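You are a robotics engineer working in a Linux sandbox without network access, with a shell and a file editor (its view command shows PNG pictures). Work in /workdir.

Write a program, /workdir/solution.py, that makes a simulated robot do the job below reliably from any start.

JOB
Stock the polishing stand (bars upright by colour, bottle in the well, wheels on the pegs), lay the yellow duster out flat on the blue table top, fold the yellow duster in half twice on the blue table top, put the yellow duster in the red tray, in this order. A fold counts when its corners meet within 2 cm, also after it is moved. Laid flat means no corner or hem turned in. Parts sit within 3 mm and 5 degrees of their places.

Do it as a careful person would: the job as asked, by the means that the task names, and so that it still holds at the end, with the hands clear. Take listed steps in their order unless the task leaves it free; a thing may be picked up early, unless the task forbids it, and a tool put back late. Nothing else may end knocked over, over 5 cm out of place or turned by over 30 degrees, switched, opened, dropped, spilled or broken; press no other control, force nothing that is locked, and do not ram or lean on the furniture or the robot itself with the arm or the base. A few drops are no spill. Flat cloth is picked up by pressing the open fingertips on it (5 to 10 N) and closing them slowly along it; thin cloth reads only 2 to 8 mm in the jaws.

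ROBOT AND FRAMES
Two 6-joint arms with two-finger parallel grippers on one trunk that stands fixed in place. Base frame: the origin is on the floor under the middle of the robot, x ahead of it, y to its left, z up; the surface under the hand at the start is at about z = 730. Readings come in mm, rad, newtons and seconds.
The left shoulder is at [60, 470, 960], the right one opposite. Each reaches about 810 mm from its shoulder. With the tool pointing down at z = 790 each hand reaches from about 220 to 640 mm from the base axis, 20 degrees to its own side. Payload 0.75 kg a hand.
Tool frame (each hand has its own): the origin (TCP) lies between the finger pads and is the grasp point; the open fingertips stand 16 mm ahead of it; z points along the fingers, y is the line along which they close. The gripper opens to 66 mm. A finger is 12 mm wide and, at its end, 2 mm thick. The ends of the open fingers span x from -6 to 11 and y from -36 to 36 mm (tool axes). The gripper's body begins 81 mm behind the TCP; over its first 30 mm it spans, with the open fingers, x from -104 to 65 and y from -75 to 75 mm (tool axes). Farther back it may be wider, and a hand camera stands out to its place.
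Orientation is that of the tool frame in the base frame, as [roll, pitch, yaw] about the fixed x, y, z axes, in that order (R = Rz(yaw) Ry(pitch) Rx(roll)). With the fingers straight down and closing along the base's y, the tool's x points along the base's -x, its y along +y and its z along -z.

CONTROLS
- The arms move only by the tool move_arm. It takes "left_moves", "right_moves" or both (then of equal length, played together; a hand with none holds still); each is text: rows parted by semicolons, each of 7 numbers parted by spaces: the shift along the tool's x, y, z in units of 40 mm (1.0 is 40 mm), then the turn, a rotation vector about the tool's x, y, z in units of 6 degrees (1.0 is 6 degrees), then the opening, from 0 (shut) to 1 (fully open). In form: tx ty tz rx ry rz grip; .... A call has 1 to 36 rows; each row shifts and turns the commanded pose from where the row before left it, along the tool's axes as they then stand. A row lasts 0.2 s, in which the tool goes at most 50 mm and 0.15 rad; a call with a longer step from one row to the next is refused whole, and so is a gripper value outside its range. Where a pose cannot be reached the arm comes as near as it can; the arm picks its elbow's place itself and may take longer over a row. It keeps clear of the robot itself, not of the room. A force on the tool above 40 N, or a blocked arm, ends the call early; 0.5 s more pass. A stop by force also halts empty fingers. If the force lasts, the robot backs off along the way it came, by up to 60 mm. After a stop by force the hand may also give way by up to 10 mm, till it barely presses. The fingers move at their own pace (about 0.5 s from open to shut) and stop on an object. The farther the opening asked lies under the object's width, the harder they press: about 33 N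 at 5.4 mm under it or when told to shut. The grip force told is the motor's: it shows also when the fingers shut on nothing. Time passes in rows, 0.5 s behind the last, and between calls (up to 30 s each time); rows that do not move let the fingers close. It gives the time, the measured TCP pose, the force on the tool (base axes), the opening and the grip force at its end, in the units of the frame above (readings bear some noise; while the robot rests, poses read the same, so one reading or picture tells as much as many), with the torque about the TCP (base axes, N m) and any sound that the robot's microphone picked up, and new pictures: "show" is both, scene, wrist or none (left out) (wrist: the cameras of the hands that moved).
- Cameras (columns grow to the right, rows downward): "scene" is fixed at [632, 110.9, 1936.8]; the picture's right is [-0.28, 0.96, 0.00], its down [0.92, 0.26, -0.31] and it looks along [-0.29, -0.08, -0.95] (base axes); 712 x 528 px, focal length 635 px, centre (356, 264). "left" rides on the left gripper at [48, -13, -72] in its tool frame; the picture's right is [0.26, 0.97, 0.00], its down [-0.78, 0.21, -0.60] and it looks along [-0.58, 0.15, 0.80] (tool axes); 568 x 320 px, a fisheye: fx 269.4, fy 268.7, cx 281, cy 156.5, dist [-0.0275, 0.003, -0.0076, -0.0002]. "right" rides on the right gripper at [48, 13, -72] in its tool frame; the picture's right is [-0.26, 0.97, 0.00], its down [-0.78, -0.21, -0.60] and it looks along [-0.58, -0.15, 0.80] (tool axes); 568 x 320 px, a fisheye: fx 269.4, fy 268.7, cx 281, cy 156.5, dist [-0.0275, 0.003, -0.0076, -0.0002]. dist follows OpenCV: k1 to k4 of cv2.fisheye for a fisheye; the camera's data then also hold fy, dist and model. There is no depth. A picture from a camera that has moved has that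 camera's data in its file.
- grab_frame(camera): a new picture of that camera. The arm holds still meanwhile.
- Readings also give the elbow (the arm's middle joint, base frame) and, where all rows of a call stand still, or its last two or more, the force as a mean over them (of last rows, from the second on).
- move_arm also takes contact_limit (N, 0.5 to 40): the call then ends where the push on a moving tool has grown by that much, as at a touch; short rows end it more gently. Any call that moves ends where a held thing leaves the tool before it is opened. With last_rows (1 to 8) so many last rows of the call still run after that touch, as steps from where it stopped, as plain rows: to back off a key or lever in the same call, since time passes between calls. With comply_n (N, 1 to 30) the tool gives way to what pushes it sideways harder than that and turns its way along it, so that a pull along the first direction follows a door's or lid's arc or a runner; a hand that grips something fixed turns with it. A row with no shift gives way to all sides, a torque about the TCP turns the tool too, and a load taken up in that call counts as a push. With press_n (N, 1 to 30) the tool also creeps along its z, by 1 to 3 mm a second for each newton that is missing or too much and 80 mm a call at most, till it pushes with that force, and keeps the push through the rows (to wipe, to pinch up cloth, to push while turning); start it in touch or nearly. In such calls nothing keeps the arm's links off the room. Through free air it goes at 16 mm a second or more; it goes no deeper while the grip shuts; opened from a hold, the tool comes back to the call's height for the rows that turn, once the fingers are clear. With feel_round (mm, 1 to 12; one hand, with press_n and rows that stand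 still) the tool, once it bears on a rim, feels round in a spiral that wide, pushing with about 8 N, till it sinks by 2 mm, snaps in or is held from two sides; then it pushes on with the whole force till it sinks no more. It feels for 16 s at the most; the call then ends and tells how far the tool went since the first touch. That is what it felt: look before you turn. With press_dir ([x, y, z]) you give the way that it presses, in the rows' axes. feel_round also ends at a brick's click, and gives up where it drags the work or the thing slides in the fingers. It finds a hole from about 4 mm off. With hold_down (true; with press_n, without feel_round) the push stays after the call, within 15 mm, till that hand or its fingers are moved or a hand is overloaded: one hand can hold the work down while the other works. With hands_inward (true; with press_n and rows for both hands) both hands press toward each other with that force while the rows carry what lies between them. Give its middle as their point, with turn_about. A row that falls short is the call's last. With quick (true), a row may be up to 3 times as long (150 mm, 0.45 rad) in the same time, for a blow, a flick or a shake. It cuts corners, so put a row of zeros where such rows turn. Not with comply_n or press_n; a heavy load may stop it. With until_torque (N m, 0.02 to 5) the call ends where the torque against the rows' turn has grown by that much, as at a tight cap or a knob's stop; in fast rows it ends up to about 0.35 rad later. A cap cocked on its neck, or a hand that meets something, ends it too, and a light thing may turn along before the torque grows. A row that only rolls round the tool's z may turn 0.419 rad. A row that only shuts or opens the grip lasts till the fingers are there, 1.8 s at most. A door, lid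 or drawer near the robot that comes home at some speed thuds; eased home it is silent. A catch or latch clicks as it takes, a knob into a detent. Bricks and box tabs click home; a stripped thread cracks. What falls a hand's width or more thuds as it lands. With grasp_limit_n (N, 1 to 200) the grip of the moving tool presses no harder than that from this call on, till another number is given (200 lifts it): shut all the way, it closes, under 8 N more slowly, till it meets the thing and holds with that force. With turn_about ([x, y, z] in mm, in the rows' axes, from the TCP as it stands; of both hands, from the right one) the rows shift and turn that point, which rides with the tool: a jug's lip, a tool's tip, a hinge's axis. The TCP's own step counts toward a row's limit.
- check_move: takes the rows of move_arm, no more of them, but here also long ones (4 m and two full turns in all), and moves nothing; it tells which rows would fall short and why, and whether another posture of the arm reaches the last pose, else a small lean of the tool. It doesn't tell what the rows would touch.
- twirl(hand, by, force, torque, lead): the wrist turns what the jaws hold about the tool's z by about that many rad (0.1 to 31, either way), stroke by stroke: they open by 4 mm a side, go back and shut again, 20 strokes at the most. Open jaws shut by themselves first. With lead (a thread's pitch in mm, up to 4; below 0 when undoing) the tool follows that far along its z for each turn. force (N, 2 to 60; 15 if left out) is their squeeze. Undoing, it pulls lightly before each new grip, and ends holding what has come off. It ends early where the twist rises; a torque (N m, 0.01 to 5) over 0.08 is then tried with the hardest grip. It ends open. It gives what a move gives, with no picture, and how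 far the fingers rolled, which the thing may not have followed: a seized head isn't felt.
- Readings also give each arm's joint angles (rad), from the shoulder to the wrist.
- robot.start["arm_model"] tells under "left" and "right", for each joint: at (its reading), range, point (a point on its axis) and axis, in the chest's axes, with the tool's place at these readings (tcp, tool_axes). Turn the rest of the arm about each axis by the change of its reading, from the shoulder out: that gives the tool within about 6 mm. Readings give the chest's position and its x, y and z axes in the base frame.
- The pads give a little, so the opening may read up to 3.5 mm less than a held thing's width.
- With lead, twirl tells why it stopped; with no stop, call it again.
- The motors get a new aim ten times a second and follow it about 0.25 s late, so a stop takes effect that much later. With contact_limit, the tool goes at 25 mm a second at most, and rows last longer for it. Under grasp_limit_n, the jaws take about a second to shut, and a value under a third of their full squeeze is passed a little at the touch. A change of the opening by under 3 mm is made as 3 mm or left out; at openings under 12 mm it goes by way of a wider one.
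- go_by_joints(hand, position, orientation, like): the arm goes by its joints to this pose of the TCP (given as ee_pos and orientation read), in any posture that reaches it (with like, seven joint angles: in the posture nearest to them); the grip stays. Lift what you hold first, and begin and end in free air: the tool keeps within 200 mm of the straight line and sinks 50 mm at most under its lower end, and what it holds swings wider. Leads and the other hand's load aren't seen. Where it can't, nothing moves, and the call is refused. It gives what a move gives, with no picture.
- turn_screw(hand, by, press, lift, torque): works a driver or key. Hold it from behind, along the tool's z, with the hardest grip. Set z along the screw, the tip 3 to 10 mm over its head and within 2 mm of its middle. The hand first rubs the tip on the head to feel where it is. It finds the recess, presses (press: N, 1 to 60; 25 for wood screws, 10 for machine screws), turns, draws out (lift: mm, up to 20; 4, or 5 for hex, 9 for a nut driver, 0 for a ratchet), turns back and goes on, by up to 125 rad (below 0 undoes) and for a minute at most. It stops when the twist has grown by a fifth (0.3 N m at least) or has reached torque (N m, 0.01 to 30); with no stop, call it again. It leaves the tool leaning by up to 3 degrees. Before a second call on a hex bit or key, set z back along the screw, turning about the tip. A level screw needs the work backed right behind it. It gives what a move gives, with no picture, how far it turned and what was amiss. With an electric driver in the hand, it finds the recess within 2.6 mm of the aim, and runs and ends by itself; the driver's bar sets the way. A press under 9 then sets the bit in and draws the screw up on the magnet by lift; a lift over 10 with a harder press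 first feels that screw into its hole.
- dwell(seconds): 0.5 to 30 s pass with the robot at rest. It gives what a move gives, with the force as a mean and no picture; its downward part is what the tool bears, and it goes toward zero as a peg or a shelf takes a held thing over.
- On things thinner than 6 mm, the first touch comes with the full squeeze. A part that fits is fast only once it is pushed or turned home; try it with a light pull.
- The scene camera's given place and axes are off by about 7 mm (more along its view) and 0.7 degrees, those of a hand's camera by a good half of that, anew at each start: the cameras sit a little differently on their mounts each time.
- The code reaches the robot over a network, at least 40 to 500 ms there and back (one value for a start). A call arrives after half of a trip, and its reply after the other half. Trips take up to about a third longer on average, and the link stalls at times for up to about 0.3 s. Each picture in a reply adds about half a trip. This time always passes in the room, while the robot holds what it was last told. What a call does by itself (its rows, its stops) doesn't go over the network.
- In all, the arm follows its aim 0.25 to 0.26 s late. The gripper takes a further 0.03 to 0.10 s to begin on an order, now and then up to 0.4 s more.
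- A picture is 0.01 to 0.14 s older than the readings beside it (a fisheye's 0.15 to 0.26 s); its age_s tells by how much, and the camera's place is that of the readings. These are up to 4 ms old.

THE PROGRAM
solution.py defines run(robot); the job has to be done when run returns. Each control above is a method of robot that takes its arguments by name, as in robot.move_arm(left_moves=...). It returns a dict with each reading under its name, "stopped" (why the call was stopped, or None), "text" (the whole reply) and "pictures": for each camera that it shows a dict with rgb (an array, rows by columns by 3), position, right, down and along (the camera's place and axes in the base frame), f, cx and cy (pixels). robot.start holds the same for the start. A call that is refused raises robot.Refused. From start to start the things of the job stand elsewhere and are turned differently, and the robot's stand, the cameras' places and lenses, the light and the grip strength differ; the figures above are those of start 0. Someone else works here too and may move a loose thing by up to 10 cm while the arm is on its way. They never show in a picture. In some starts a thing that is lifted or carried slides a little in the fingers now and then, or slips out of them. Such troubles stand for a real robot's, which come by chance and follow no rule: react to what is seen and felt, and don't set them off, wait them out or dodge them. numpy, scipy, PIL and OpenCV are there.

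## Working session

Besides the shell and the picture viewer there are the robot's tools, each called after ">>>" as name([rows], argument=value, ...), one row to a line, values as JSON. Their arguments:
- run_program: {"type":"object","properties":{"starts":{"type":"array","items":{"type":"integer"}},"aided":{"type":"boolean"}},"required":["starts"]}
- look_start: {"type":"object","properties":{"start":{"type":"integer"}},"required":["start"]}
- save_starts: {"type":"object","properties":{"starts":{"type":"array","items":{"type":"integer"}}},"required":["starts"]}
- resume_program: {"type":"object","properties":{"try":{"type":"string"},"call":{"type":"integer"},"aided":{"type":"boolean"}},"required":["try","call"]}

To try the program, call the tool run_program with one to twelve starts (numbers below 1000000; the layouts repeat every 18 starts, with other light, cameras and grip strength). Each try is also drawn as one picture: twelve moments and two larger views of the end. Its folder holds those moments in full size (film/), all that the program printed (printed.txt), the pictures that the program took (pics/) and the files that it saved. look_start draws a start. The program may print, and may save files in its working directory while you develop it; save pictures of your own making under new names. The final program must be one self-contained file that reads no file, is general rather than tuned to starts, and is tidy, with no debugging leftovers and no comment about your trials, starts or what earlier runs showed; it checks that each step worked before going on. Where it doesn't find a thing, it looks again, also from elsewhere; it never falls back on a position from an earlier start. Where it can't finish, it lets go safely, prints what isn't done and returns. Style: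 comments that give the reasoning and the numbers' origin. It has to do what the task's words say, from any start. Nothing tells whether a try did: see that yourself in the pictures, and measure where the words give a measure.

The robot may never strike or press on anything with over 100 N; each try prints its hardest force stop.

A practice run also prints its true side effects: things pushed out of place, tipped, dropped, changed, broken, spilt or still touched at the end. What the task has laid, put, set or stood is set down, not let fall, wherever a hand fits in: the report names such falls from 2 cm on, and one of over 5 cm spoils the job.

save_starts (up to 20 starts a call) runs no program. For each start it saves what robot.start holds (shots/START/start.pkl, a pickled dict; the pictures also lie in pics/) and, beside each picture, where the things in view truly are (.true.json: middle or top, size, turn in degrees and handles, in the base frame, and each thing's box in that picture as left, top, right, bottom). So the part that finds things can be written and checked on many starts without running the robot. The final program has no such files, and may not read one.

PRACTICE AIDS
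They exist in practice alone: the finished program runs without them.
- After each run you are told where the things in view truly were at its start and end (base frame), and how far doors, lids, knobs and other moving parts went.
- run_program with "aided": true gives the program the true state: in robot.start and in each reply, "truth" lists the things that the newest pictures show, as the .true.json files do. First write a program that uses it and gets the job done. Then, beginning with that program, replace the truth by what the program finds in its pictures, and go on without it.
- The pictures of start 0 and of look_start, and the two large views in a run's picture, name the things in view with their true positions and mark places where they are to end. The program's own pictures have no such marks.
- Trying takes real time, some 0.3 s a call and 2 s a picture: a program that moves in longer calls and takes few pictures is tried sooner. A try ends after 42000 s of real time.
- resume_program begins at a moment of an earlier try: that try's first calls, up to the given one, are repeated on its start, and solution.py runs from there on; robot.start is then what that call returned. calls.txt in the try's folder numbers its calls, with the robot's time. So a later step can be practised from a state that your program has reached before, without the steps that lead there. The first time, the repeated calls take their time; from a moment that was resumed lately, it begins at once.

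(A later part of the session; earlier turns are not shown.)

```bash
cd /workdir && cat src/55_cloth.py; cat dev/debug.py; cat dev/dry.py
```

```text
# ---------------------------------------------------------------- seeing the duster

SIDE = 292.0                            # of the square duster, measured in pictures of it lying flat
STEP = 2.0
BLUNT = 10.0                            # a corner that stays so far inside the square is turned in
SHORTEST_HEM = 85.0                     # on less there is no room for both hands


def cross(a, b):
    return a[..., 0] * b[..., 1] - a[..., 1] * b[..., 0]


def meeting(first, second):
    """Where two lines, a point and a direction each, cross."""
    (a, u), (b, v) = first, second
    return a + u * cross(b - a, v) / (cross(u, v) + 1e-9)


class Corner:
    """A point of the outline with the directions of the two borders that leave it."""

    def __init__(self, point, legs, bow, view):
        self.point, self.legs = point, legs
        self.inward = unit(legs[0] + legs[1])
        self.angle = np.arccos(np.clip(legs[0] @ legs[1], -1, 1))
        # How unlike the duster's own corner it is, whose hems run straight and at a right angle: 1 to 2 for those.
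        self.doubt = abs(self.angle - np.pi / 2) / (10 * DEG) + bow / 2
        # Folds make corners too, but mostly blunt ones, and their bulges are unevenly lit.
        grid = np.array([(a, b, 1) for a in range(5, 50, 3) for b in range(5, 50, 3) if a + b < 62], float)
        shade = np.log(view.colours(view.project(grid @ [[*legs[0], 0], [*legs[1], 0], at(point, 2)]), 0.5)[:, :2].mean(1) + 4)
        uneven = np.std(shade - grid @ np.linalg.lstsq(grid, shade, rcond=None)[0])
        self.chance = 1 / (1 + np.exp(max(0.0, self.angle - np.pi / 2) / (10 * DEG)) * (uneven / 0.06) ** 1.6)

    @property
    def clean(self):
        return self.doubt < 3.3

    def inside(self, depth):
        return self.point + depth * self.inward


class Hem:
    """A straight stretch of the outline from a corner on; a whole one ends at the next corner."""

    def __init__(self, start, end, side, whole, chance=1.0, doubt=0.0):
        self.start, self.end, self.whole, self.chance, self.doubt = start, end, whole, chance, doubt
        self.way, self.length = unit(end - start), norm(end - start)
        self.inward = side * left_of(self.way)


class Cloth:
    """The duster's outline on the table, counterclockwise, with a point every STEP mm."""

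    def __init__(self, view, blob, height):
        self.view, self.height = view, height
        contours = cv2.findContours(blob.astype(np.uint8), cv2.RETR_EXTERNAL, cv2.CHAIN_APPROX_NONE)[0]
        pixels = gaussian_filter1d(max(contours, key=len)[:, 0].astype(float), 1.0, axis=0, mode="wrap")
        pixels = self.on_edge(pixels)
        points = view.lift(pixels, height)[:, :2]
        if cross(points, np.roll(points, -1, 0)).sum() < 0:
            points = points[::-1]
        along = np.r_[0, np.cumsum(norm(points - np.roll(points, -1, 0)))]
        self.outline = np.array([np.interp(np.arange(0, along[-1], STEP), along[:-1], axis) for axis in points.T]).T
        self.area = cross(points, np.roll(points, -1, 0)).sum() / 2
        self.middle = view.lift(mask_pixels(blob).mean(0), height)[:2]
        pixels = view.project(np.c_[self.outline, np.full(len(self.outline), TABLE_Z + height)])
        columns, rows = np.rint(pixels).astype(int).T
        self.free = view.shows(pixels) & grown(view.clear, -3)[rows.clip(0, blob.shape[0] - 1),
                                                               columns.clip(0, blob.shape[1] - 1)]

    def on_edge(self, pixels):
        """Move border pixels to where the colour is half way from yellow to its surroundings."""
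        along = unit(np.roll(pixels, -2, 0) - np.roll(pixels, 2, 0))
        normals, offsets = np.c_[-along[:, 1], along[:, 0]], np.arange(-3, 3.1, 0.5)
        yellow = self.view.colours(pixels[:, None] + offsets[:, None] * normals[:, None]) @ (0.2, 1.0, -1.0)
        change = np.diff(yellow, axis=1) ** 2
        shift = change @ (offsets[1:] - 0.25) / (change.sum(1) + 1e-6)
        return pixels + gaussian_filter1d(shift, 1.0, mode="wrap")[:, None] * normals

    def corners(self):
        """The outline's convex bends, sharpest first."""
        points, span = self.outline, int(30 / STEP)
        back, ahead = unit(np.roll(points, span, 0) - points), unit(np.roll(points, -span, 0) - points)
        angles = np.arctan2(cross(ahead, back), np.sum(ahead * back, 1)) % (2 * np.pi)
        found = []
        for k in np.argsort(angles):
            around = np.arange(k - span, k + span + 1) % len(points)
            if angles[k] > 140 * DEG or angles[around].min() < angles[k] or not self.free[around[5:-5]].all():
                continue
            lines, bow = [], 0.0
            for side in (1, -1):
                leg = (k + side * np.arange(int(8 / STEP), int(60 / STEP))) % len(points)
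                leg = points[leg[self.free[leg]]] if self.free[leg].sum() > 8 else points[leg]
                axes = np.linalg.svd(leg - leg.mean(0))[2]
                lines.append((leg.mean(0), axes[0] * np.sign(axes[0] @ (leg.mean(0) - points[k]))))
                bow = max(bow, np.abs((leg - leg.mean(0)) @ axes[1]).max())
            meet = meeting(*lines)
            blunt = norm(meet - points[k])
            found.append(Corner(meet if blunt < 8 else points[k], (lines[0][1], lines[1][1]), max(bow, blunt / 3), self.view))
        return found

    def hems(self):
        """The straight stretches of the outline that begin at a corner."""
        corners, found = [corner for corner in self.corners() if corner.doubt < 4.5], []
        for corner, side in itertools.product(corners, (1, -1)):
            first = np.argmin(norm(self.outline - corner.point))
            indices = (first + side * np.arange(int((SIDE + 24) / STEP))) % len(self.outline)
            run = self.outline[indices] - corner.point
            for k in range(len(run) - 1, int(SHORTEST_HEM / STEP), -1):
                way, length = unit(run[k]), norm(run[k])
                if (np.abs(cross(run[:k], way)).max() < 4 + length / 30 and way @ corner.legs[side < 0] > np.cos(20 * DEG)
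                        and length > SHORTEST_HEM and self.free[indices[:k]].mean() > 0.8):
                    partners = [other for other in corners if norm(other.point - corner.point - run[k]) < 28
                                and norm(other.point - corner.point) > SIDE - 30]
                    if not partners or partners[0].chance < corner.chance:
                        found.append(Hem(corner.point, corner.point + run[k], side, False, corner.chance, corner.doubt))
                    if partners and side > 0:
                        # A fold across the duster has two square corners as well, so a whole hem is less sure.
                        other = partners[0]
                        chance = np.sort([corner.chance, other.chance]) @ (0.3, 0.7) - 0.15
                        found.append(Hem(corner.point, other.point, side, True, chance, max(corner.doubt, other.doubt)))
                    break
        return found

    def rectangle(self):
        """Corners of the rectangle along whose sides most of the outline runs, counterclockwise."""
        points = self.outline[self.free]
        (x, y), size, angle = cv2.minAreaRect(points.astype(np.float32))

        def misses(v):
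            local = np.abs((points - v[:2]) @ rot_z(v[2])[:2, :2])
            return (local - v[3:]).max(1)

        v = least_squares(misses, [x, y, angle * DEG, size[0] / 2, size[1] / 2], loss="cauchy",
                          f_scale=2.0, x_scale=[1, 1, 0.01, 1, 1]).x
        return v[:2] + (v[3:] * [(1, 1), (-1, 1), (-1, -1), (1, -1)]) @ rot_z(v[2])[:2, :2].T

    def frame(self):
        """That rectangle's middle, the direction of its sides that point away from the robot, and its depth and width."""
        corners = self.rectangle()
        sides = np.roll(corners, -1, 0) - corners
        k = np.argmax(unit(sides)[:, 0])
        return corners.mean(0), unit(sides[k]), norm(sides[[k, k - 1]])

    def chord(self, point, way, half_width=12.0):
        """The middle and the length of the cloth's extent along `way` through a point."""
        offsets = self.outline - point
        along = offsets[np.abs(cross(offsets, way)) < half_width] @ way
        if not along.min(initial=0) < 0 < along.max(initial=0):
            raise Lost
        back, front = np.median(along[along < 0]), np.median(along[along > 0])
        return point + (back + front) / 2 * way, front - back

    def edge(self, point, way, half_width):
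        """Where that extent ends."""
        middle, length = self.chord(point, way, half_width)
        return middle + length / 2 * way

    def nearest(self, point):
        return self.outline[np.argmin(norm(self.outline - point))]

    def square(self):
        """Whether the whole square shows, its corners perhaps turned in."""
        return np.abs(sides_of(self.rectangle()) - SIDE).max() < 22

    def quad(self):
        """Where the hems would meet if they ran straight on at each corner of that rectangle."""
        corners, meets = self.rectangle(), []
        for k, corner in enumerate(corners):
            lines = []
            for other in corners[[k - 1, k - 3]]:
                way, offsets = unit(other - corner), self.outline - corner
                along, aside = offsets @ way, cross(way, offsets)
                near = (np.abs(aside) < 25) & (along > 30) & (along < 150)
                fit = least_squares(lambda v: v[0] + v[1] * along[near] / 100 - aside[near], [0, 0], loss="cauchy").x if near.any() else (0, 0)
                lines.append((corner + fit[0] * left_of(way), way + fit[1] / 100 * left_of(way)))
            meets.append(meeting(*lines))
        return np.array(meets)

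    def shortfalls(self):
        """How far the outline stays from each of those points."""
        return np.array([norm(self.outline - corner).min() for corner in self.quad()])

    def sides(self):
        """The hems of that square, less what is turned in at their ends."""
        corners, trims = self.quad(), [1.4 * short * (short > BLUNT) for short in self.shortfalls().clip(0, 35)]
        ways = unit(corners - np.roll(corners, 1, 0))
        return [Hem(corners[k - 1] + trims[k - 1] * ways[k], corners[k] - trims[k] * ways[k], 1, True,
                    1 - 0.6 * (trims[k - 1] > 0) - 0.6 * (trims[k] > 0)) for k in range(4)]

    def flat(self, blunt):
        return (self.area > 0.96 * SIDE ** 2 and np.abs(sides_of(self.rectangle()) - SIDE).max() < 14
                and sides_of(self.quad()).min() > SIDE - 24 and self.shortfalls().max() < blunt)

    def slack_corners(self):
        """The ends of the diagonals that ripples have shortened. The corners' roundness takes 8 mm of a taut one."""
        ends = np.array([self.nearest(corner) for corner in self.quad()])
        return ends[norm(ends - np.roll(ends, 2, 0)) < SIDE * 2 ** 0.5 - 13]

    def folded(self, length):
        """Whether the outline is a neat rectangle, half the duster's side by `length`. A fold's bend takes up to 5 mm,
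        and layers that miss each other by 2 cm add 1 cm or more."""
        size = np.sort(self.frame()[2])
        excess = (size / (SIDE / 2, length) - 1) * SIDE / 2
        return -11 < excess.min() and excess.max() < 10 and self.area > 0.93 * size.prod() and self.shortfalls().max() < 18

    def tip(self, corner, out):
        """The outline's point, near where a corner is expected, that lies farthest `out`."""
        near = self.outline[self.free & (norm(self.outline - corner) < 70)]
        if not len(near):
            raise Lost
        return near[np.argmax(near @ out)]

    def pointed(self, corner, out):
        """Whether that tip is a whole corner. 8 mm from its point that is 16 mm wide, and one that is turned in 30 or more."""
        offsets = self.tip(corner, out) - self.outline
        note("POINTED", np.ptp(cross(offsets[(norm(offsets) < 60) & (offsets @ out < 8)], out)))
        return np.ptp(cross(offsets[(norm(offsets) < 60) & (offsets @ out < 8)], out)) < 25

    def top_edge(self, tip, inward, along):
        """How far `inward` from a tip the last sharp edge runs along that side. It is the top layer's hem."""
        depths, slopes, steps = np.arange(-20, 55, 0.5), np.arange(-0.6, 0.61, 0.06), np.arange(-11, 12)
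        offsets = (depths[:, None, None] + slopes[:, None] * steps)[..., None] * np.r_[inward, 0] + (26 + steps[:, None]) * np.r_[along, 0]
        light = np.log(self.view.colours(self.view.project(at(tip, self.height) + offsets))[..., :2].mean(3) + 4)
        change = np.gradient(light.mean(2), axis=0)
        sharp = np.abs(change - median_filter(change, (13, 1)))      # a bulge's shading changes slowly
        best = sharp.max(1)
        # The weave makes up to 0.01, a hem 0.013 to 0.1.
        k = max((k for k in range(3, len(depths) - 3) if best[k] == best[k - 3:k + 4].max() > 0.012), default=best.argmax())
        return depths[k] - 12 * slopes[sharp[k].argmax()]

    def corner_gap(self, corner, out):
        """How far apart the tips of the layers lie at a corner, as far as they show."""
        points, tip = self.outline, self.tip(corner, out)
        bends = cross(unit(points - np.roll(points, 2, 0)), unit(np.roll(points, -2, 0) - points))
        sharp = (bends > 0.6) & (bends >= np.roll(bends, 1)) & (bends >= np.roll(bends, -1))
        legs = [rot_z(turn * DEG)[:2, :2] @ out for turn in (135, -135)]
        top = tip + sum(self.top_edge(tip, inward, along) * inward for inward, along in itertools.permutations(legs))
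        free = self.free & np.roll(self.free, 3) & np.roll(self.free, -3)
        found = np.vstack([tip, top, points[sharp & free & (norm(points - tip) < 36)]])
        self.found = found  # dbg
        return norm(found[:, None] - found).max()


def sides_of(corners):
    return norm(corners - np.roll(corners, -1, 0))


def cloth_in(view, height=2.0):
    """The duster as a picture shows it, taken to lie so high over the table; None if it doesn't show."""
    # The arms are known only roughly by their poses. Better, all that is neither duster nor table hides something.
    known, view.clear = view.clear, np.ones_like(view.clear)
    yellow, (u, v) = view.painted("yellow"), (view.chroma - view.reference).transpose(2, 0, 1)
    yellow |= grown(grown(yellow, 14), -14) & (v < -0.37) & (v < -u)       # the sheen on a crest is paler
    view.clear = known | grown(grown(yellow | (v - u > -0.2) & (view.light > 22), 2), -2)
    found = blobs(grown(grown(yellow, 2), -2), 300)
    return Cloth(view, found[0], height) if found else None
import pickle, time, traceback
np.set_printoptions(suppress=True, precision=1, linewidth=220)
_OUT = open('out.txt', 'w')
_STATE = {'n': 0, 't': 0, 'log': [], 'w0': time.time()}
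def note(*words):
    print('[%d %.0fs %.0fw]' % (_STATE['n'], _STATE['t'], time.time() - _STATE['w0']), *[('%.2f' % w if isinstance(w, float) else w) for w in words], file=_OUT, flush=True)
class Spy:
    def __init__(s, robot): s.r = robot; s.start = robot.start; s.Refused = robot.Refused; s.truth = robot.start.get('truth')
    def __getattr__(s, name):
        def call(**k):
            r = getattr(s.r, name)(**k); _STATE['n'] += 1; _STATE['t'] = r.get('time', _STATE['t'])
            if r.get('truth'): s.truth = r['truth']
            s.last = r
            if r.get('stopped'): note('STOP', r['stopped'][:70])
            ex = [l for l in r['text'].split('\n') if not l.startswith(('time', 'left_', 'right_', 'chest', 'left joints', 'right joints', 'taken', 'stopped', 'stops so far'))]
            if ex: note('TEXT', ' / '.join(ex)[:200])
            return r
        return call
_look = World.look
def _spy_look(self, arm=None):
    v = _look(self, arm)
    d = dict(rgb=v.rgb.astype(np.uint8), lens=v.lens.__dict__, p=v.pose.p, R=v.pose.R, clear=np.packbits(v.clear), ref=v.reference, name=arm.name if arm else 'scene',
             truth=getattr(self.robot, 'truth', None), hands={a.name: (a.pose.p, a.pose.R, a.width) for a in self.arms}, given={k: self.given[k] + self.errors[k] for k in ('stand', 'table') if k in self.given})
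    pickle.dump(d, open('v%03d.pkl' % _STATE['n'], 'wb'))
    v.number = _STATE['n']
    return v
World.look = _spy_look
def save_world(w, f='world.pkl'):
    pickle.dump(dict(errors=w.errors, given={k: (v.p, v.R) if isinstance(v, Pose) else v for k, v in w.given.items()}, refs=w.references), open(f, 'wb'))
class _P(pickle.Pickler):
    def persistent_id(s, o):
        if isinstance(o, Pose): return ('Pose', o.p, o.R)
        if isinstance(o, Part): return ('Part', o.colour, o.pose.p, o.pose.R)
        if isinstance(o, Arm): return ('Arm', o.name)
        if isinstance(o, (View, Matches, Spy)): return ('none',)
        return None
def checkpoint(w, tag=''):
    note('CHECKPOINT', tag)
    d = {k: v for k, v in w.__dict__.items() if k not in ('robot', 'sightings', 'left', 'right', 'arms')}
    _P(open('ck%03d.pkl' % _STATE['n'], 'wb')).dump(dict(w=d, arms={a.name: a.__dict__ for a in w.arms}, n=_STATE['n'], truth=w.robot.truth))
def restore(cls, robot, path):
    w = cls.__new__(cls); w.robot = Spy(robot); w.left = Arm.__new__(Arm); w.right = Arm.__new__(Arm); w.arms = (w.left, w.right); w.sightings = []
    class U(pickle.Unpickler):
        def persistent_load(s, i): return Pose(i[1], i[2]) if i[0] == 'Pose' else getattr(w, i[1]) if i[0] == 'Arm' else Part(i[1], Pose(i[2], i[3])) if i[0] == 'Part' else None
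    d = U(open(path, 'rb')).load(); w.__dict__.update(d['w'])
    for k, v in d['arms'].items(): getattr(w, k).__dict__.update(v)
    for a in w.arms: a.senses = np.where([1, 0, 0, 1, 0, 1], -np.sign(a.shoulder[1]), 1); a.strayed = False
    _STATE['n'] = d['n']
    if not w.robot.truth: w.robot.truth = d['truth']
    return w
def resumed(robot):
    """The checkpoint, of those named in dev/resume.txt, that fits the state in which this run begins."""
    if robot.start['time'] < 0.5: return None
    class U(pickle.Unpickler):
        def persistent_load(s, i): return i
    def miss(path):
        d = U(open(path, 'rb')).load()
        return sum(norm(d['arms'][n]['read_pose'][1] - robot.start[n + '_ee_pos']) for n in ('left', 'right'))
    paths = ['/workdir/runs/' + l.strip() for l in open('/workdir/dev/resume.txt') if l.strip()]
    best = min(paths, key=miss); note('resumed', best, miss(best))
    return best
def true(w, name): return [t for t in (w.robot.truth or []) if t['name'] == name]
def cloth_truth(w, tag=''):
    if tag in ('tent', 'sheet', 'laid') or tag.endswith('!'): w.look()
    t = true(w, 'yellow duster')
    if not t: note(tag, 'no cloth truth'); return None
    c = np.array(t[0]['own_corners']); c[:, 2] -= 730
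    note(tag, 'CLOTH', c.astype(int).tolist(), 'top', t[0]['top_z'] - 730, 'open', t[0].get('lies_open'))
    return c
def report(w, tag, cloth, ok=None):
    t = true(w, 'yellow duster'); m, ahead, size = cloth.frame()
    words = [np.round(size), 'short %d' % cloth.shortfalls().max(), 'fill %.3f' % (cloth.area / size.prod()), round(angle_of(ahead) / DEG), ok]
    if t:
        t = t[0]; c = np.array(t['own_corners']) - (0, 0, 730)
        local = np.c_[(c[:, :2] - m) @ np.array([ahead, left_of(ahead)]).T, c[:, 2]]
        gaps = [(round(norm(c[i] - c[j])), round(norm((c[i] - c[j])[:2]))) for i in range(4) for j in range(i) if norm(c[i] - c[j]) < 120]
        words = [np.round(local).astype(int).tolist(), 'top', round(t['top_z'] - 730), 'GAP', gaps if len(gaps) < 3 else np.max(gaps, 0)] + words
    note('=', tag, *words); note('LAYERS', tag, layers(w)); checkpoint(w)
    if PEEK and tag in ('fold_second', 'into_tray') and size.max() < 190:
        survey(w, cloth, tag); w.park()
PEEK = False
def _failed_init(self, *a):
    Exception.__init__(self, *a); note('LOST', a, [f.name for f in traceback.extract_stack()[-6:-1]])
Failed.__init__ = _failed_init
"""dry run helpers: restore a checkpoint with a fake robot that follows paths exactly"""
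from off import *
import types
def restore(path):
    w=Folder.__new__(Folder); w.left=Arm.__new__(Arm); w.right=Arm.__new__(Arm); w.arms=(w.left,w.right); w.sightings=[]
    class U(pickle.Unpickler):
        def persistent_load(s,i): return Pose(i[1],i[2]) if i[0]=='Pose' else getattr(w,i[1]) if i[0]=='Arm' else Part(i[1],Pose(i[2],i[3])) if i[0]=='Part' else None
    d=U(open(path,'rb')).load(); w.__dict__.update(d['w'])
    for k,v in d['arms'].items(): getattr(w,k).__dict__.update(v)
    for a in w.arms: a.senses = np.where([1, 0, 0, 1, 0, 1], -np.sign(a.shoulder[1]), 1); a.strayed = False
    w.truth=d['truth']; w.log=[]
    def play(paths,openings=None,pressing=False,**o):
        for arm,path in paths.items():
            qs=np.array([arm.q]+[arm.solve(p) for p in path]); jump=np.abs(np.diff(qs,axis=0)).max()
            if jump>0.5: print('   JUMP',arm.name,jump.round(2))
            arm.read_q=arm.solve(path[-1])-arm.offset
            if openings and arm in openings: arm.width=arm.opening=max(2.5,np.atleast_1d(openings[arm])[-1])
        w.log.append(paths)
    def still(openings,rows=1,**o):
        for arm,v in openings.items(): arm.width=arm.opening=max(2.5,np.atleast_1d(v)[-1])
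    w.play=play; w.hold_still=still; w.press=lambda arm,f,way: play({arm:[arm.pose.raised(-9)]})
    return w
def note(*a):
    if a[0] not in ('pressed','pinched') or (a[0]=='pressed' and VERB): print('  ',*[('%.2f'%x if isinstance(x,float) else x) for x in a])
VERB=False
lib.note=note
import traceback; lib.traceback=traceback
```

```bash
cd /workdir && python3 - <<'E'
p='src/60_hands.py'; s=open(p).read()
s=s.replace('''        note("pinched", arm.name, arm.pose.p - pose.p, arm.force, arm.width)
        self.check_hold(arm)
''','''        note("pinched", arm.name, arm.pose.p - pose.p, arm.force, arm.width)
        self.check_hold(arm)
        if arm.width < 1.3:             # only the hem's very edge, which would slip out in the air
            raise Lost
''')
open(p,'w').write(s)
E
./b.sh main_f; cat b.sh; cat dev/off.py; cat dev/t123.py | head -40; cat dev/t158.py; ls runs | grep '^172'; ls runs/172_231 | head -30
```

```text
#!/bin/sh
cat dev/exp.py dev/folds.py dev/$1.py > /tmp/main.py && python3 build.py /tmp/main.py
from lib import *
import lib,pickle,glob,sys
sys.path.insert(0,'/workdir')
from mont import mont
np.set_printoptions(suppress=True,precision=1,linewidth=220)
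def load(f):
    d=pickle.load(open(f,'rb'));L=d['lens']
    pic=dict(rgb=d['rgb'],f=L['focal'][0],fy=L['focal'][1],cx=L['centre'][0],cy=L['centre'][1],dist=L['dist'])
    v=View(pic,Pose(d['p'],d['R']));v.clear=np.unpackbits(d['clear'])[:v.clear.size].reshape(v.clear.shape)>0;v.reference=d['ref'];v.d=d;v.name=d['name'];v.truth=d['truth']
    v.hands={k:Pose(p,R) for k,(p,R,w) in d['hands'].items()}
    return v
def img(v,s=1): return cv2.resize(v.rgb.astype(np.uint8),None,fx=s,fy=s,interpolation=cv2.INTER_CUBIC)
def dots(im,px,s=1,c=(255,0,255),r=1):
    for u in np.atleast_2d(px):
        if abs(u).max()<5000: cv2.circle(im,tuple(((u+.5)*s-.5).round().astype(int).tolist()),r,c,-1)
    return im
def show(ims,cols=2,s=1,labels=None,out='/workdir/v/a.png'): mont(ims,cols,s,out,labels)
from dry import *
def world(T):
    d=np.array([T[0]-493,T[1]-230,0.]); w=restore('/workdir/runs/162_start89/ck360.pkl'); w.given['table']=w.given['table']+d; w.given['stand']=w.given['stand']+d; w.tray=w.tray.moved(d)
    for p in w.seated: p.__init__(p.colour,p.pose.moved(d))
    return w
def gazing(w,arm,eye,target,rightward):
    sight=unit(target-eye); right=unit(rightward-rightward@sight*sight)
    return Pose(eye,np.c_[right,np.cross(sight,right),sight]@rot((-21*DEG,0,0)))*w.mount(arm).inv()
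TS=((493,230),(493,180),(493,80),(442,30),(442,130),(393,30),(393,80))
if __name__=='__main__':
  for T in TS:
    w=world(T); cols=w.obstacles(); print(T,'bed',w.bed)
    for side in (-1,1):
        t=at(w.bed+(side*126,0),0); o=[]
        for arm in w.arms:
          for r in (1,-1):
            ok=[]
            for d in (-60,0,40,80,120,160,200):
                p=gazing(w,arm,t+(-side*d,0,220),t,np.array([0,r,0.])); ps=[p.moved((0,y,0)) for y in (-90,90)]
                if min(map(arm.room,ps))>.03 and min(cols.clearance(q(hand_points(66))) for q in ps)>15: ok.append(d)
            o.append('%s%+d %s'%(arm.name[0],r,ok))
        print('   side',side,o)
    w.rolls=dict(left=0,right=0); y=w.rim_before((400,0))[1]+26-146
    print('   fwd',[x for x in range(430,520,10) if w.within_reach(at((x,y),22),266)],[x for x in range(230,300,10) if w.within_reach(at((x,y),152),266)])
from dry import *
import re
lib.note=lambda *a:None
S=[]
for d in sorted(glob.glob('/workdir/runs/17[02]_*')):
    L=open(d+'/out.txt').read().split('\n')
    for l in L:
        if '] DOING' in l and re.search('T!?T$',l):
            n=int(l[1:].split()[0]); v=load(d+'/v%03d.pkl'%n); c=cloth_in(v); a=np.array([t for t in v.truth if t['name']=='yellow duster'][0]['own_corners'])[:,:2]
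            w=restore(d+'/ck%03d.pkl'%n); H=c.hems(); o=[]
            for h in sorted(H,key=lambda h:-h.chance)[:3]:
                t=norm(a-h.start).min()<14
                g=('G' if w.hem_grip(c,h,False) else 'R' if w.facing(c,h) else '-') if h.chance>0.25 else '.'
                o.append('%s%.2f/%d%s'%('T' if t else 'f',h.chance,h.length,g))
            K=[(round(k.doubt,1),round(k.angle/DEG)) for k in c.corners() if norm(a-k.point).min()<14 and k.doubt>=4.5 and k.point[0]<w.bed[0]+40]
            S.append('%s.%d %s %s'%(d[-3:],n,' '.join(o),' '.join('d%.0f@%d'%k for k in K)))
print(len(S)); print(' | '.join(S))
172_start229
172_start230
172_start231
172_start232
172_start233
172_start234
172_start235
172_start236
172_start237
172_start238
172_start239
172_start241ls: cannot access 'runs/172_231': No such file or directory
```

```bash
cd /workdir && cat src/00_head.py src/10_arm.py src/45_room.py
```

```text
"""Stock the polishing stand, spread the duster, fold it twice and put it in the tray.

Lengths are mm, angles rad, poses in the base frame unless a name says otherwise.
"""
import copy
import itertools
from contextlib import suppress

import cv2
import numpy as np
from scipy.ndimage import gaussian_filter1d, map_coordinates, median_filter
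from scipy.optimize import least_squares
from scipy.spatial.transform import Rotation

TABLE_Z = 730.0
TABLE_HALF = np.array([240.0, 500.0])
PLATFORM_X, PLATFORM_Z = 182.0, 836.0   # front edge and top of the slab that carries the arms
TIP = 16.0                              # the fingertips stand this far ahead of the TCP
FULL_OPEN = 66.0
UP = np.array([0.0, 0.0, 1.0])
DOWN = np.diag([-1.0, 1.0, -1.0])       # fingers down, closing along y, hand camera on the robot's side
DEG = np.pi / 180


class Failed(Exception):
    """A step could not be done."""


def rot_z(angle):
    c, s = np.cos(angle), np.sin(angle)
    return np.array([[c, -s, 0.0], [s, c, 0.0], [0.0, 0.0, 1.0]])


def rot_y(angle):
    c, s = np.cos(angle), np.sin(angle)
    return np.array([[c, 0.0, s], [0.0, 1.0, 0.0], [-s, 0.0, c]])


def rot(vector):
    return cv2.Rodrigues(np.asarray(vector, float))[0]


def rotvec(matrix):
    return Rotation.from_matrix(matrix).as_rotvec()


def wrap(angle, period=2 * np.pi):
    return (angle + period / 2) % period - period / 2


def unit(vector):
    return vector / (np.linalg.norm(vector, axis=-1, keepdims=True) + 1e-12)


def norm(vector):
    return np.linalg.norm(vector, axis=-1)


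def at(xy, height):
    """The point that lies `height` over the table at xy."""
    return np.array([xy[0], xy[1], TABLE_Z + height])


def hand_turn(yaw, lean=0.0):
    """Tool axes with the jaws level: `lean` swings the fingers from straight down toward heading `yaw`."""
    return rot_z(yaw) @ rot_y(-lean) @ DOWN


class Pose:
    """A rigid placement; `a * b` chains two, `a(points)` carries points into the outer frame."""

    def __init__(self, p=(0.0, 0.0, 0.0), R=np.eye(3)):
        self.p, self.R = np.array(p, float), np.array(R, float)

    def __mul__(self, other):
        return Pose(self(other.p), self.R @ other.R)

    def __call__(self, points):
        return np.asarray(points, float) @ self.R.T + self.p

    def inv(self):
        return Pose(-self.R.T @ self.p, self.R.T)

    def moved(self, shift, turn=(0.0, 0.0, 0.0)):
        """Shifted, and turned about its own origin, along the outer axes."""
        return Pose(self.p + shift, rot(turn) @ self.R)

    def raised(self, height):
        return Pose(self.p + height * UP, self.R)

    def backed(self, distance):
        """Drawn back along its own z."""
        return Pose(self.p - distance * self.R[:, 2], self.R)

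    def toward(self, other, part):
        return self.moved(part * (other.p - self.p), part * rotvec(other.R @ self.R.T))

    @property
    def yaw(self):
        return np.arctan2(self.R[1, 0], self.R[0, 0])


def on_table(x, y, yaw=0.0):
    return Pose((x, y, TABLE_Z), rot_z(yaw))
# ---------------------------------------------------------------- arms

ROW_MM, ROW_RAD = 48.0, 0.145           # just under what a row may do


class Arm:
    """One arm. Its joint angles are taken in the right arm's sense and always with the elbow up."""

    def __init__(self, name, start):
        self.name = name
        model = start["arm_model"][name]
        points, chest = np.array(model["point"]), np.array([0.0, 0.0, start["chest position"][2]])
        upper = points[3] - points[1]
        self.shoulder = points[1] + chest
        self.upper, self.fore = norm(upper), norm(points[5] - points[3])
        self.hand = norm(np.array(model["tcp"]) - points[5])
        self.crook = np.arctan2(norm(upper[:2]), upper[2]) - model["at"][1]
        ranges = np.delete(np.array(model["range"]), 2, axis=0)
        # Stay off the joints' ends, off the stretched elbow and off the straight wrist.
        self.low = np.maximum(ranges[:, 0] + 0.08, [-9, -9, self.crook + 0.27, -2.0, 0.2, -9])
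        self.high = np.minimum(ranges[:, 1] - 0.06, [9, 9, 2.75, 2.0, 9, 9])
        self.senses = np.where([1, 0, 0, 1, 0, 1], -np.sign(self.shoulder[1]), 1)      # the left arm is the mirror image
        self.offset = np.zeros(6)       # true joint angles less their readings, found by calibration
        self.side = np.zeros(6)         # the way each joint last moved, -1 to 1
        self.slack = np.zeros(3)        # how far the aim lies inside what the hand presses on
        self.aim_R = DOWN.copy()        # rows are given in the commanded axes; they start straight down
        self.opening = FULL_OPEN
        self.read(start)

    def read(self, reply):
        turn = Rotation.from_euler("xyz", reply[self.name + "_orientation"]).as_matrix()
        self.read_pose = Pose(reply[self.name + "_ee_pos"], turn)
        self.read_q = self.solve(self.read_pose)
        self.strayed = np.abs(np.delete(reply[self.name + "_joint angles"], 2) * self.senses - self.read_q).max() > 0.4
        self.width = reply[self.name + "_width"]
        self.force = np.array(reply[self.name + "_contact_force"])

    @property
    def q(self):
        return self.read_q + self.offset

    @property
    def pose(self):
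        return self.forward(self.q)

    def joints_at(self, q):
        """Elbow and wrist."""
        heading = rot_z(q[0])
        elbow = self.shoulder + heading @ rot_y(q[1] + self.crook)[:, 2] * self.upper
        return elbow, elbow + heading @ rot_y(q[1] + q[2])[:, 2] * self.fore

    def forward(self, q):
        R = rot_z(q[0]) @ rot_y(q[1] + q[2]) @ rot_z(q[3]) @ rot_y(q[4]) @ rot_z(q[5])
        return Pose(self.joints_at(q)[1] + self.hand * R[:, 2], R)

    def solve(self, pose):
        """Joint angles for a tool pose; beyond its reach the arm comes out stretched."""
        w = pose.p - self.hand * pose.R[:, 2] - self.shoulder
        cos_bend = (w @ w - self.upper ** 2 - self.fore ** 2) / (2 * self.upper * self.fore)
        bend = np.arccos(np.clip(cos_bend, -1, 1))
        slope = np.arctan2(np.hypot(w[0], w[1]), w[2])
        slope -= np.arctan2(self.fore * np.sin(bend), self.upper + self.fore * np.cos(bend))
        heading = np.arctan2(w[1], w[0])
        M = (rot_z(heading) @ rot_y(slope + bend)).T @ pose.R
        return np.array([heading, slope - self.crook, bend + self.crook, np.arctan2(M[1, 2], M[0, 2]),
                         np.arccos(np.clip(M[2, 2], -1, 1)), np.arctan2(M[2, 1], -M[2, 0])])

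    def room(self, pose):
        """How far the joint nearest to its limit stays off it; below zero the pose is out of reach."""
        q = self.solve(pose)
        return min((q - self.low).min(), (self.high - q).min())

    def play(self, q):
        """How far friction leaves each joint behind its aim: half the gap between the step responses
        in the two directions. It grows with the load, so at the shoulder with the wrist's reach."""
        reach = norm((self.joints_at(q)[1] - self.shoulder)[:2])
        return np.array([2.2, 2.5 + 0.028 * reach, 4.0, 2.0, 2.0, 1.0]) * 1e-3

    def find_aim(self):
        """Reckon the commanded axes anew, since stops change them. Parked, the hand droops 22 mrad from them."""
        self.aim_R = rot(-0.022 * rot_z(self.q[0])[:, 1]) @ self.forward(self.read_q + self.play(self.q) * self.side).R

    def aims(self, path):
        """Poses to command so that the true hand runs through `path`, friction allowed for."""
        last, side = self.q, self.side.copy()
        poses, sides = [self.forward(self.read_q + self.play(last) * side).moved(self.slack)], [side]
        for pose in path:
            q = np.clip(self.solve(pose), self.low - 0.05, self.high + 0.05)
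            side = np.clip(side + (q - last) / 1e-3, -1, 1)     # a step of 2 mrad counts as a reversal
            poses.append(self.forward(q - self.offset + self.play(q) * side))
            sides.append(side)
            last = q
        return poses, sides

    def swing(self, goal, here=None, speed=34.0):
        """A path through free air: the TCP on a straight line, the wrist unwinding as its joints must."""
        here = here or self.pose
        q0, q1 = self.solve(here), self.solve(goal)

        def along(part):
            by_joints = self.forward(q0 + part * (q1 - q0))
            return Pose(here.p + part * (goal.p - here.p), by_joints.R)

        steps = [along(part) for part in np.linspace(0, 1, 9)]
        if min(self.room(pose) for pose in steps[1:-1]) < min(0.0, self.room(here)):
            def along(part):
                return self.forward(q0 + part * (q1 - q0))
            steps = [along(part) for part in np.linspace(0, 1, 9)]
        return [along(part) for part in eased(rows_needed(steps, speed))]


def rows_needed(poses, speed):
    pairs = list(zip(poses, poses[1:]))
    return max(sum(norm(b.p - a.p) for a, b in pairs) / speed,
               sum(norm(rotvec(b.R @ a.R.T)) for a, b in pairs) / 0.11)


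def eased(rows):
    """Fractions of a way that takes `rows` rows at full speed, with a soft start and stop."""
    count = int(np.ceil(rows + (1.5 if rows > 1 else 0.5)))
    index = np.arange(count) + 0.5
    pace = np.minimum(1.0, np.minimum(index, count - index) / 1.5)
    return np.cumsum(pace) / pace.sum()


def line(start, goal, speed=30.0):
    """A straight path, `speed` mm a row at the most."""
    return [start.toward(goal, part) for part in eased(rows_needed([start, goal], speed))]


def through(poses, speed=30.0):
    return [pose for a, b in zip(poses, poses[1:]) for pose in line(a, b, speed)]


class Mover:
    """Plays paths of true tool poses on the robot."""

    def __init__(self, robot):
        self.robot = robot
        self.left, self.right = Arm("left", robot.start), Arm("right", robot.start)
        self.arms = (self.left, self.right)

    def other(self, arm):
        return self.left if arm is self.right else self.right

    def play(self, paths, openings=None, pressing=False, **options):
        """Run {arm: poses}. `openings` gives an arm one width, or one for each pose.

        With `pressing` the path ends against something. Returns why the robot stopped, or None.
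        """
        count = max(len(path) for path in paths.values())
        tracks = {}
        for arm, path in paths.items():
            widths = list(np.atleast_1d((openings or {}).get(arm, arm.opening)))
            widths += widths[-1:] * (count - len(widths))
            tracks[arm] = (*arm.aims(list(path) + [path[-1]] * (count - len(path))), widths)
        rows = {arm: [] for arm in paths}
        for i in range(count):
            pieces = max(max(norm(aims[i + 1].p - aims[i].p) / ROW_MM,
                             norm(rotvec(aims[i + 1].R @ aims[i].R.T)) / ROW_RAD)
                         for aims, _, _ in tracks.values())
            pieces = int(pieces / (3 if options.get("quick") else 1)) + 1
            for arm, (aims, sides, widths) in tracks.items():
                step = ((aims[i + 1].p - aims[i].p) / pieces, rotvec(aims[i + 1].R @ aims[i].R.T) / pieces)
                rows[arm] += [(*step, widths[i], sides[i + 1])] * pieces
        stopped = None
        for first in range(0, len(next(iter(rows.values()))), 36):
            stopped = self.send({arm: rows[arm][first:first + 36] for arm in paths}, options)
            if stopped:
                break
        for arm, path in paths.items():
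            short = path[-1].p[2] - arm.pose.p[2]
            arm.slack = min(0.0, short) * UP if pressing and not stopped else np.zeros(3)
        return stopped

    def send(self, rows, options):
        texts, turns = {}, {}
        for arm, steps in rows.items():
            R, lines, turns[arm] = arm.aim_R, [], []
            for shift, turn, width, _ in steps:
                numbers = [*(R.T @ shift / 40), *(R.T @ turn / (6 * DEG)), np.clip(width / FULL_OPEN, 0, 1)]
                lines.append(" ".join("%.5f" % number for number in numbers))
                R = rot(turn) @ R
                turns[arm].append(R)
            texts[arm.name + "_moves"] = ";".join(lines)
        try:
            reply = self.robot.move_arm(**texts, **options)
        except self.robot.Refused as reason:
            raise Failed("a move was refused: %s" % reason)
        for arm in self.arms:
            arm.read(reply)
        for arm, steps in rows.items():
            done = -1
            if reply["stopped"]:
                words = reply["stopped"].replace(":", " ").replace(",", " ").split()
                numbers = [int(b) for a, b in zip(words, words[1:]) if a == "row" and b.isdigit()]
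                done = min(numbers[0], len(steps)) - 1 if numbers else -1
            arm.aim_R, arm.opening, arm.side = turns[arm][done], steps[done][2], steps[done][3]
            if "measured" in (reply["stopped"] or "") or norm(rotvec(arm.aim_R @ arm.read_pose.R.T)) > 5 * DEG:
                arm.aim_R = arm.read_pose.R     # the robot has taken its aim back to where it stands
        return reply["stopped"]

    def regain_posture(self, arm, goal):
        """Bring an arm whose elbow or wrist has flipped over to a goal in free air, in the posture that all plans assume."""
        q = arm.solve(goal)
        try:
            arm.read(self.robot.go_by_joints(hand=arm.name, position=goal.p.tolist(), like=np.insert(q * arm.senses, 2, 0).tolist(),
                                             orientation=Rotation.from_matrix(goal.R).as_euler("xyz").tolist()))
        except self.robot.Refused:
            return
        arm.aim_R, arm.slack = goal.R, np.zeros(3)

    def go(self, arm, *goals, speed=30.0, opening=None, **options):
        """Straight lines through the goals."""
        openings = None if opening is None else {arm: opening}
        return self.play({arm: through([arm.pose, *goals], speed)}, openings, **options)

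    def hold_still(self, openings, rows=1, **options):
        """Rows without motion, in which the fingers go to {arm: width, or one width for each row}."""
        steps = {arm: [(np.zeros(3), np.zeros(3), width, arm.side) for width in np.resize(widths, rows)]
                 for arm, widths in openings.items()}
        return self.send(steps, options)

    def press(self, arm, force, way):
        """Creep straight down, by about `way` mm, till the hand pushes with `force`."""
        rows = min(36, int(max(0.0, way) / 3.2) + 4)        # through the air it creeps 16 mm a second
        self.play({arm: [arm.pose.raised(-1.5)] * rows}, pressing=True,
                  press_n=force, press_dir=list(arm.aim_R.T @ -UP))

    def settle(self, goals, within=1.2, tries=3):
        """Correct what friction has left between the hands and their goals."""
        for _ in range(tries):
            off = {arm: [goal] for arm, goal in goals.items()
                   if norm((arm.pose.p - goal.p) * [1, 1, 0.5]) > within}
            if not off:
                return
            self.play(off)
# ---------------------------------------------------------------- keeping the hand clear

TIP_X = 3.4                             # the middle of the fingertips along the tool's x
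FLIGHT = 105.0                          # over the table; the tallest thing, the bottle in its well, is 86


def spaced(*ranges):
    return np.array(list(itertools.product(*(np.linspace(a, b, int((b - a) / 14) + 2) if b > a else [a]
                                             for a, b in ranges))))


# The gripper's body as described, and a box round the camera.
HAND_BODY = np.vstack([spaced((-104, 65), (-75, 75), (-81, -81)), spaced((30, 72), (-34, 34), (-61, -61)),
                       spaced((72, 72), (-34, 34), (-110, -75)), spaced((65, 65), (-75, 75), (-125, -95)),
                       spaced((-104, -104), (-40, 40), (-125, -95)), spaced((45, 45), (-40, 40), (-200, -140))])


def hand_points(width):
    """Points on the hand in the tool frame. The fingers widen and thicken from their tips on."""
    fingers = [(x, side * (width / 2 + out), TIP - up) for up in range(0, 76, 6) for side in (-1, 1)
               for x in (-1.4 - 0.19 * up, 8.2 + 0.15 * up) for out in (0.0, 2 + 0.6 * up)]
    return np.vstack([fingers, HAND_BODY])


class Columns:
    """Obstacles as upright columns: (pose, half sizes, rounding, top over the table) each."""

    def __init__(self, columns):
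        self.middles = np.array([pose.p[:2] for pose, *_ in columns])
        self.turns = np.exp(-1j * np.array([pose.yaw for pose, *_ in columns]))
        self.halves, self.radii, self.tops = (np.array([column[k] for column in columns], float) for k in (1, 2, 3))

    def clearance(self, points):
        local = ((points[:, None, :2] - self.middles) @ (1, 1j)) * self.turns
        dx, dy = np.abs(local.real) - self.halves[:, 0], np.abs(local.imag) - self.halves[:, 1]
        aside = np.hypot(dx.clip(0), dy.clip(0)) + np.maximum(dx, dy).clip(None, 0) - self.radii
        over = points[:, 2:] - TABLE_Z - self.tops
        return (np.hypot(aside.clip(0), over.clip(0)) + np.maximum(aside, over).clip(None, 0)).min()


class Pilot(Finder):
    """Moves the hands between the things."""

    def obstacles(self, but=None):
        stand = self.stand
        columns = [(on_table(PLATFORM_X - 500, 0), (500, 590), 0, PLATFORM_Z - TABLE_Z),
                   (self.table * Pose((TABLE_HALF[0] + 470, 0, 0)), (500, 2000), 0, 2000),    # the wall's rails
                   (stand * Pose((np.mean(RACK[:2]), np.mean(RACK[2:]), 0)),
                    (np.ptp(RACK[:2]) / 2, np.ptp(RACK[2:]) / 2), 0, RACK_TOP),
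                   (stand * Pose((*WELL, 0)), (0, 0), WELL_RADIUS, RACK_TOP)]
        columns += [(stand * Pose((*peg, 0)), (0, 0), 5, PEG_TOP) for peg in PEGS]
        columns += [(self.tray * Pose(R=rot_z(k * np.pi / 2)) * Pose((TRAY_HALF - 3, 0, 0)), (3, TRAY_HALF), 0, TRAY_RIM)
                    for k in range(4)]
        for part in self.loose + self.seated:
            if part is but:
                continue
            top = part.points[:, 2].max() - TABLE_Z
            if part.upright and part.kind != "bar":
                columns.append((part.pose, (0, 0), SHAPES[part.kind][:, 0].max(), top))
            else:
                (x, y), size, angle = cv2.minAreaRect(part.points[:, :2].astype(np.float32))
                columns.append((on_table(x, y, angle * DEG), np.divide(size, 2), 0, top))
        return Columns(columns)

    def fly(self, arm, goal, load=np.zeros((0, 3)), opening=None, but=None):
        """Swing to a goal, by the lowest arc that keeps the hand and its load (tool frame) clear."""
        columns, here = self.obstacles(but), arm.pose
        points = np.vstack([hand_points(max(arm.width, opening or 0)), load])
        enough = min(15.0, columns.clearance(here(points)) - 3, columns.clearance(goal(points)) - 3)
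        ways = []
        for height in (0, FLIGHT + 10, FLIGHT + 50, FLIGHT + 100):
            a, b = (pose.raised(max(0.0, TABLE_Z + height - pose(points)[:, 2].min())) for pose in (here, goal))
            path = (line(here, a) if a.p[2] > here.p[2] else []) + arm.swing(b, a)
            path += line(b, goal) if b.p[2] > goal.p[2] else []
            ways.append((min(columns.clearance(pose(points)) for pose in path), path))
            if ways[-1][0] > enough:
                break
        return self.play({arm: max(ways, key=lambda way: way[0])[1]}, None if opening is None else {arm: opening})
```

```bash
cd /workdir/dev && cat > t160.py <<'E'
from dry import *
import re, collections, time
lib.note=lambda *a:None
lib.true=lambda *a:[]
cnt=collections.Counter(); t0=time.time()
for d in sorted(glob.glob('/workdir/runs/172_*')):
    L=open(d+'/out.txt').read().split('\n'); k=0; f=0
    for l in L:
        if '= fold_first' in l and l.endswith('True') and f<1:
            f+=1
            n=int(l[1:].split()[0]); v=load(d+'/v%03d.pkl'%n); c=cloth_in(v,5); w=restore(d+'/ck%03d.pkl'%n)
            v.number=n
            w.look=lambda arm=None:v
            try:
                assert w.is_strip(c)
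                for end in ((1,27),(-1,2.5)):
                    ahead=c.frame()[1]; out=unit(ahead+end[0]*left_of(ahead)); corner=max(c.rectangle(),key=lambda p:p@out)
                    w.close_look(corner,out,end[1],(20,10,0))
                w.release()
                w.fold_second(c); cnt['f2']+=1
            except Exception as e: print(d,n,repr(e)); traceback.print_exc()
        if '] DOING' in l:
            k+=1
            if k%5 and not re.search('T!?T$',l): continue
            n=int(l[1:].split()[0]); v=load(d+'/v%03d.pkl'%n) if glob.glob(d+'/v%03d.pkl'%n) else None
            if v is None: continue
            c=cloth_in(v); w=restore(d+'/ck%03d.pkl'%n)
            try:
                letter,move=w.next_move(c,w.done,0.1)
                if letter=='T': cnt['tips%d'%len(w.likely_tips(c,w.done))]+=1
                cnt[l[-1]+letter]+=1
            except Failed: cnt['failed']+=1
            except Exception as e: print(d,n,repr(e)); traceback.print_exc()
print(cnt,time.time()-t0)
E
timeout 400 python3 t160.py 2>&1 | tail -20; cd ..; python3 build.py; python3 -m pyflakes solution.py 2>&1 | head; wc -l solution.py; ./b.sh main_f
```

```text
Counter({'TT': 44, 'tips3': 14, 'LL': 13, 'tips2': 12, 'WW': 11, 'II': 11, 'tips4': 10, 'TW': 8, 'TR': 6, 'tips1': 5, 'SL': 5, 'tips5': 2, 'FF': 2, 'RR': 2, 'tips0': 1, 'TL': 1, 'WL': 1}) 70.5501127243042
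python3.13: No module named pyflakes
2779 solution.py
```

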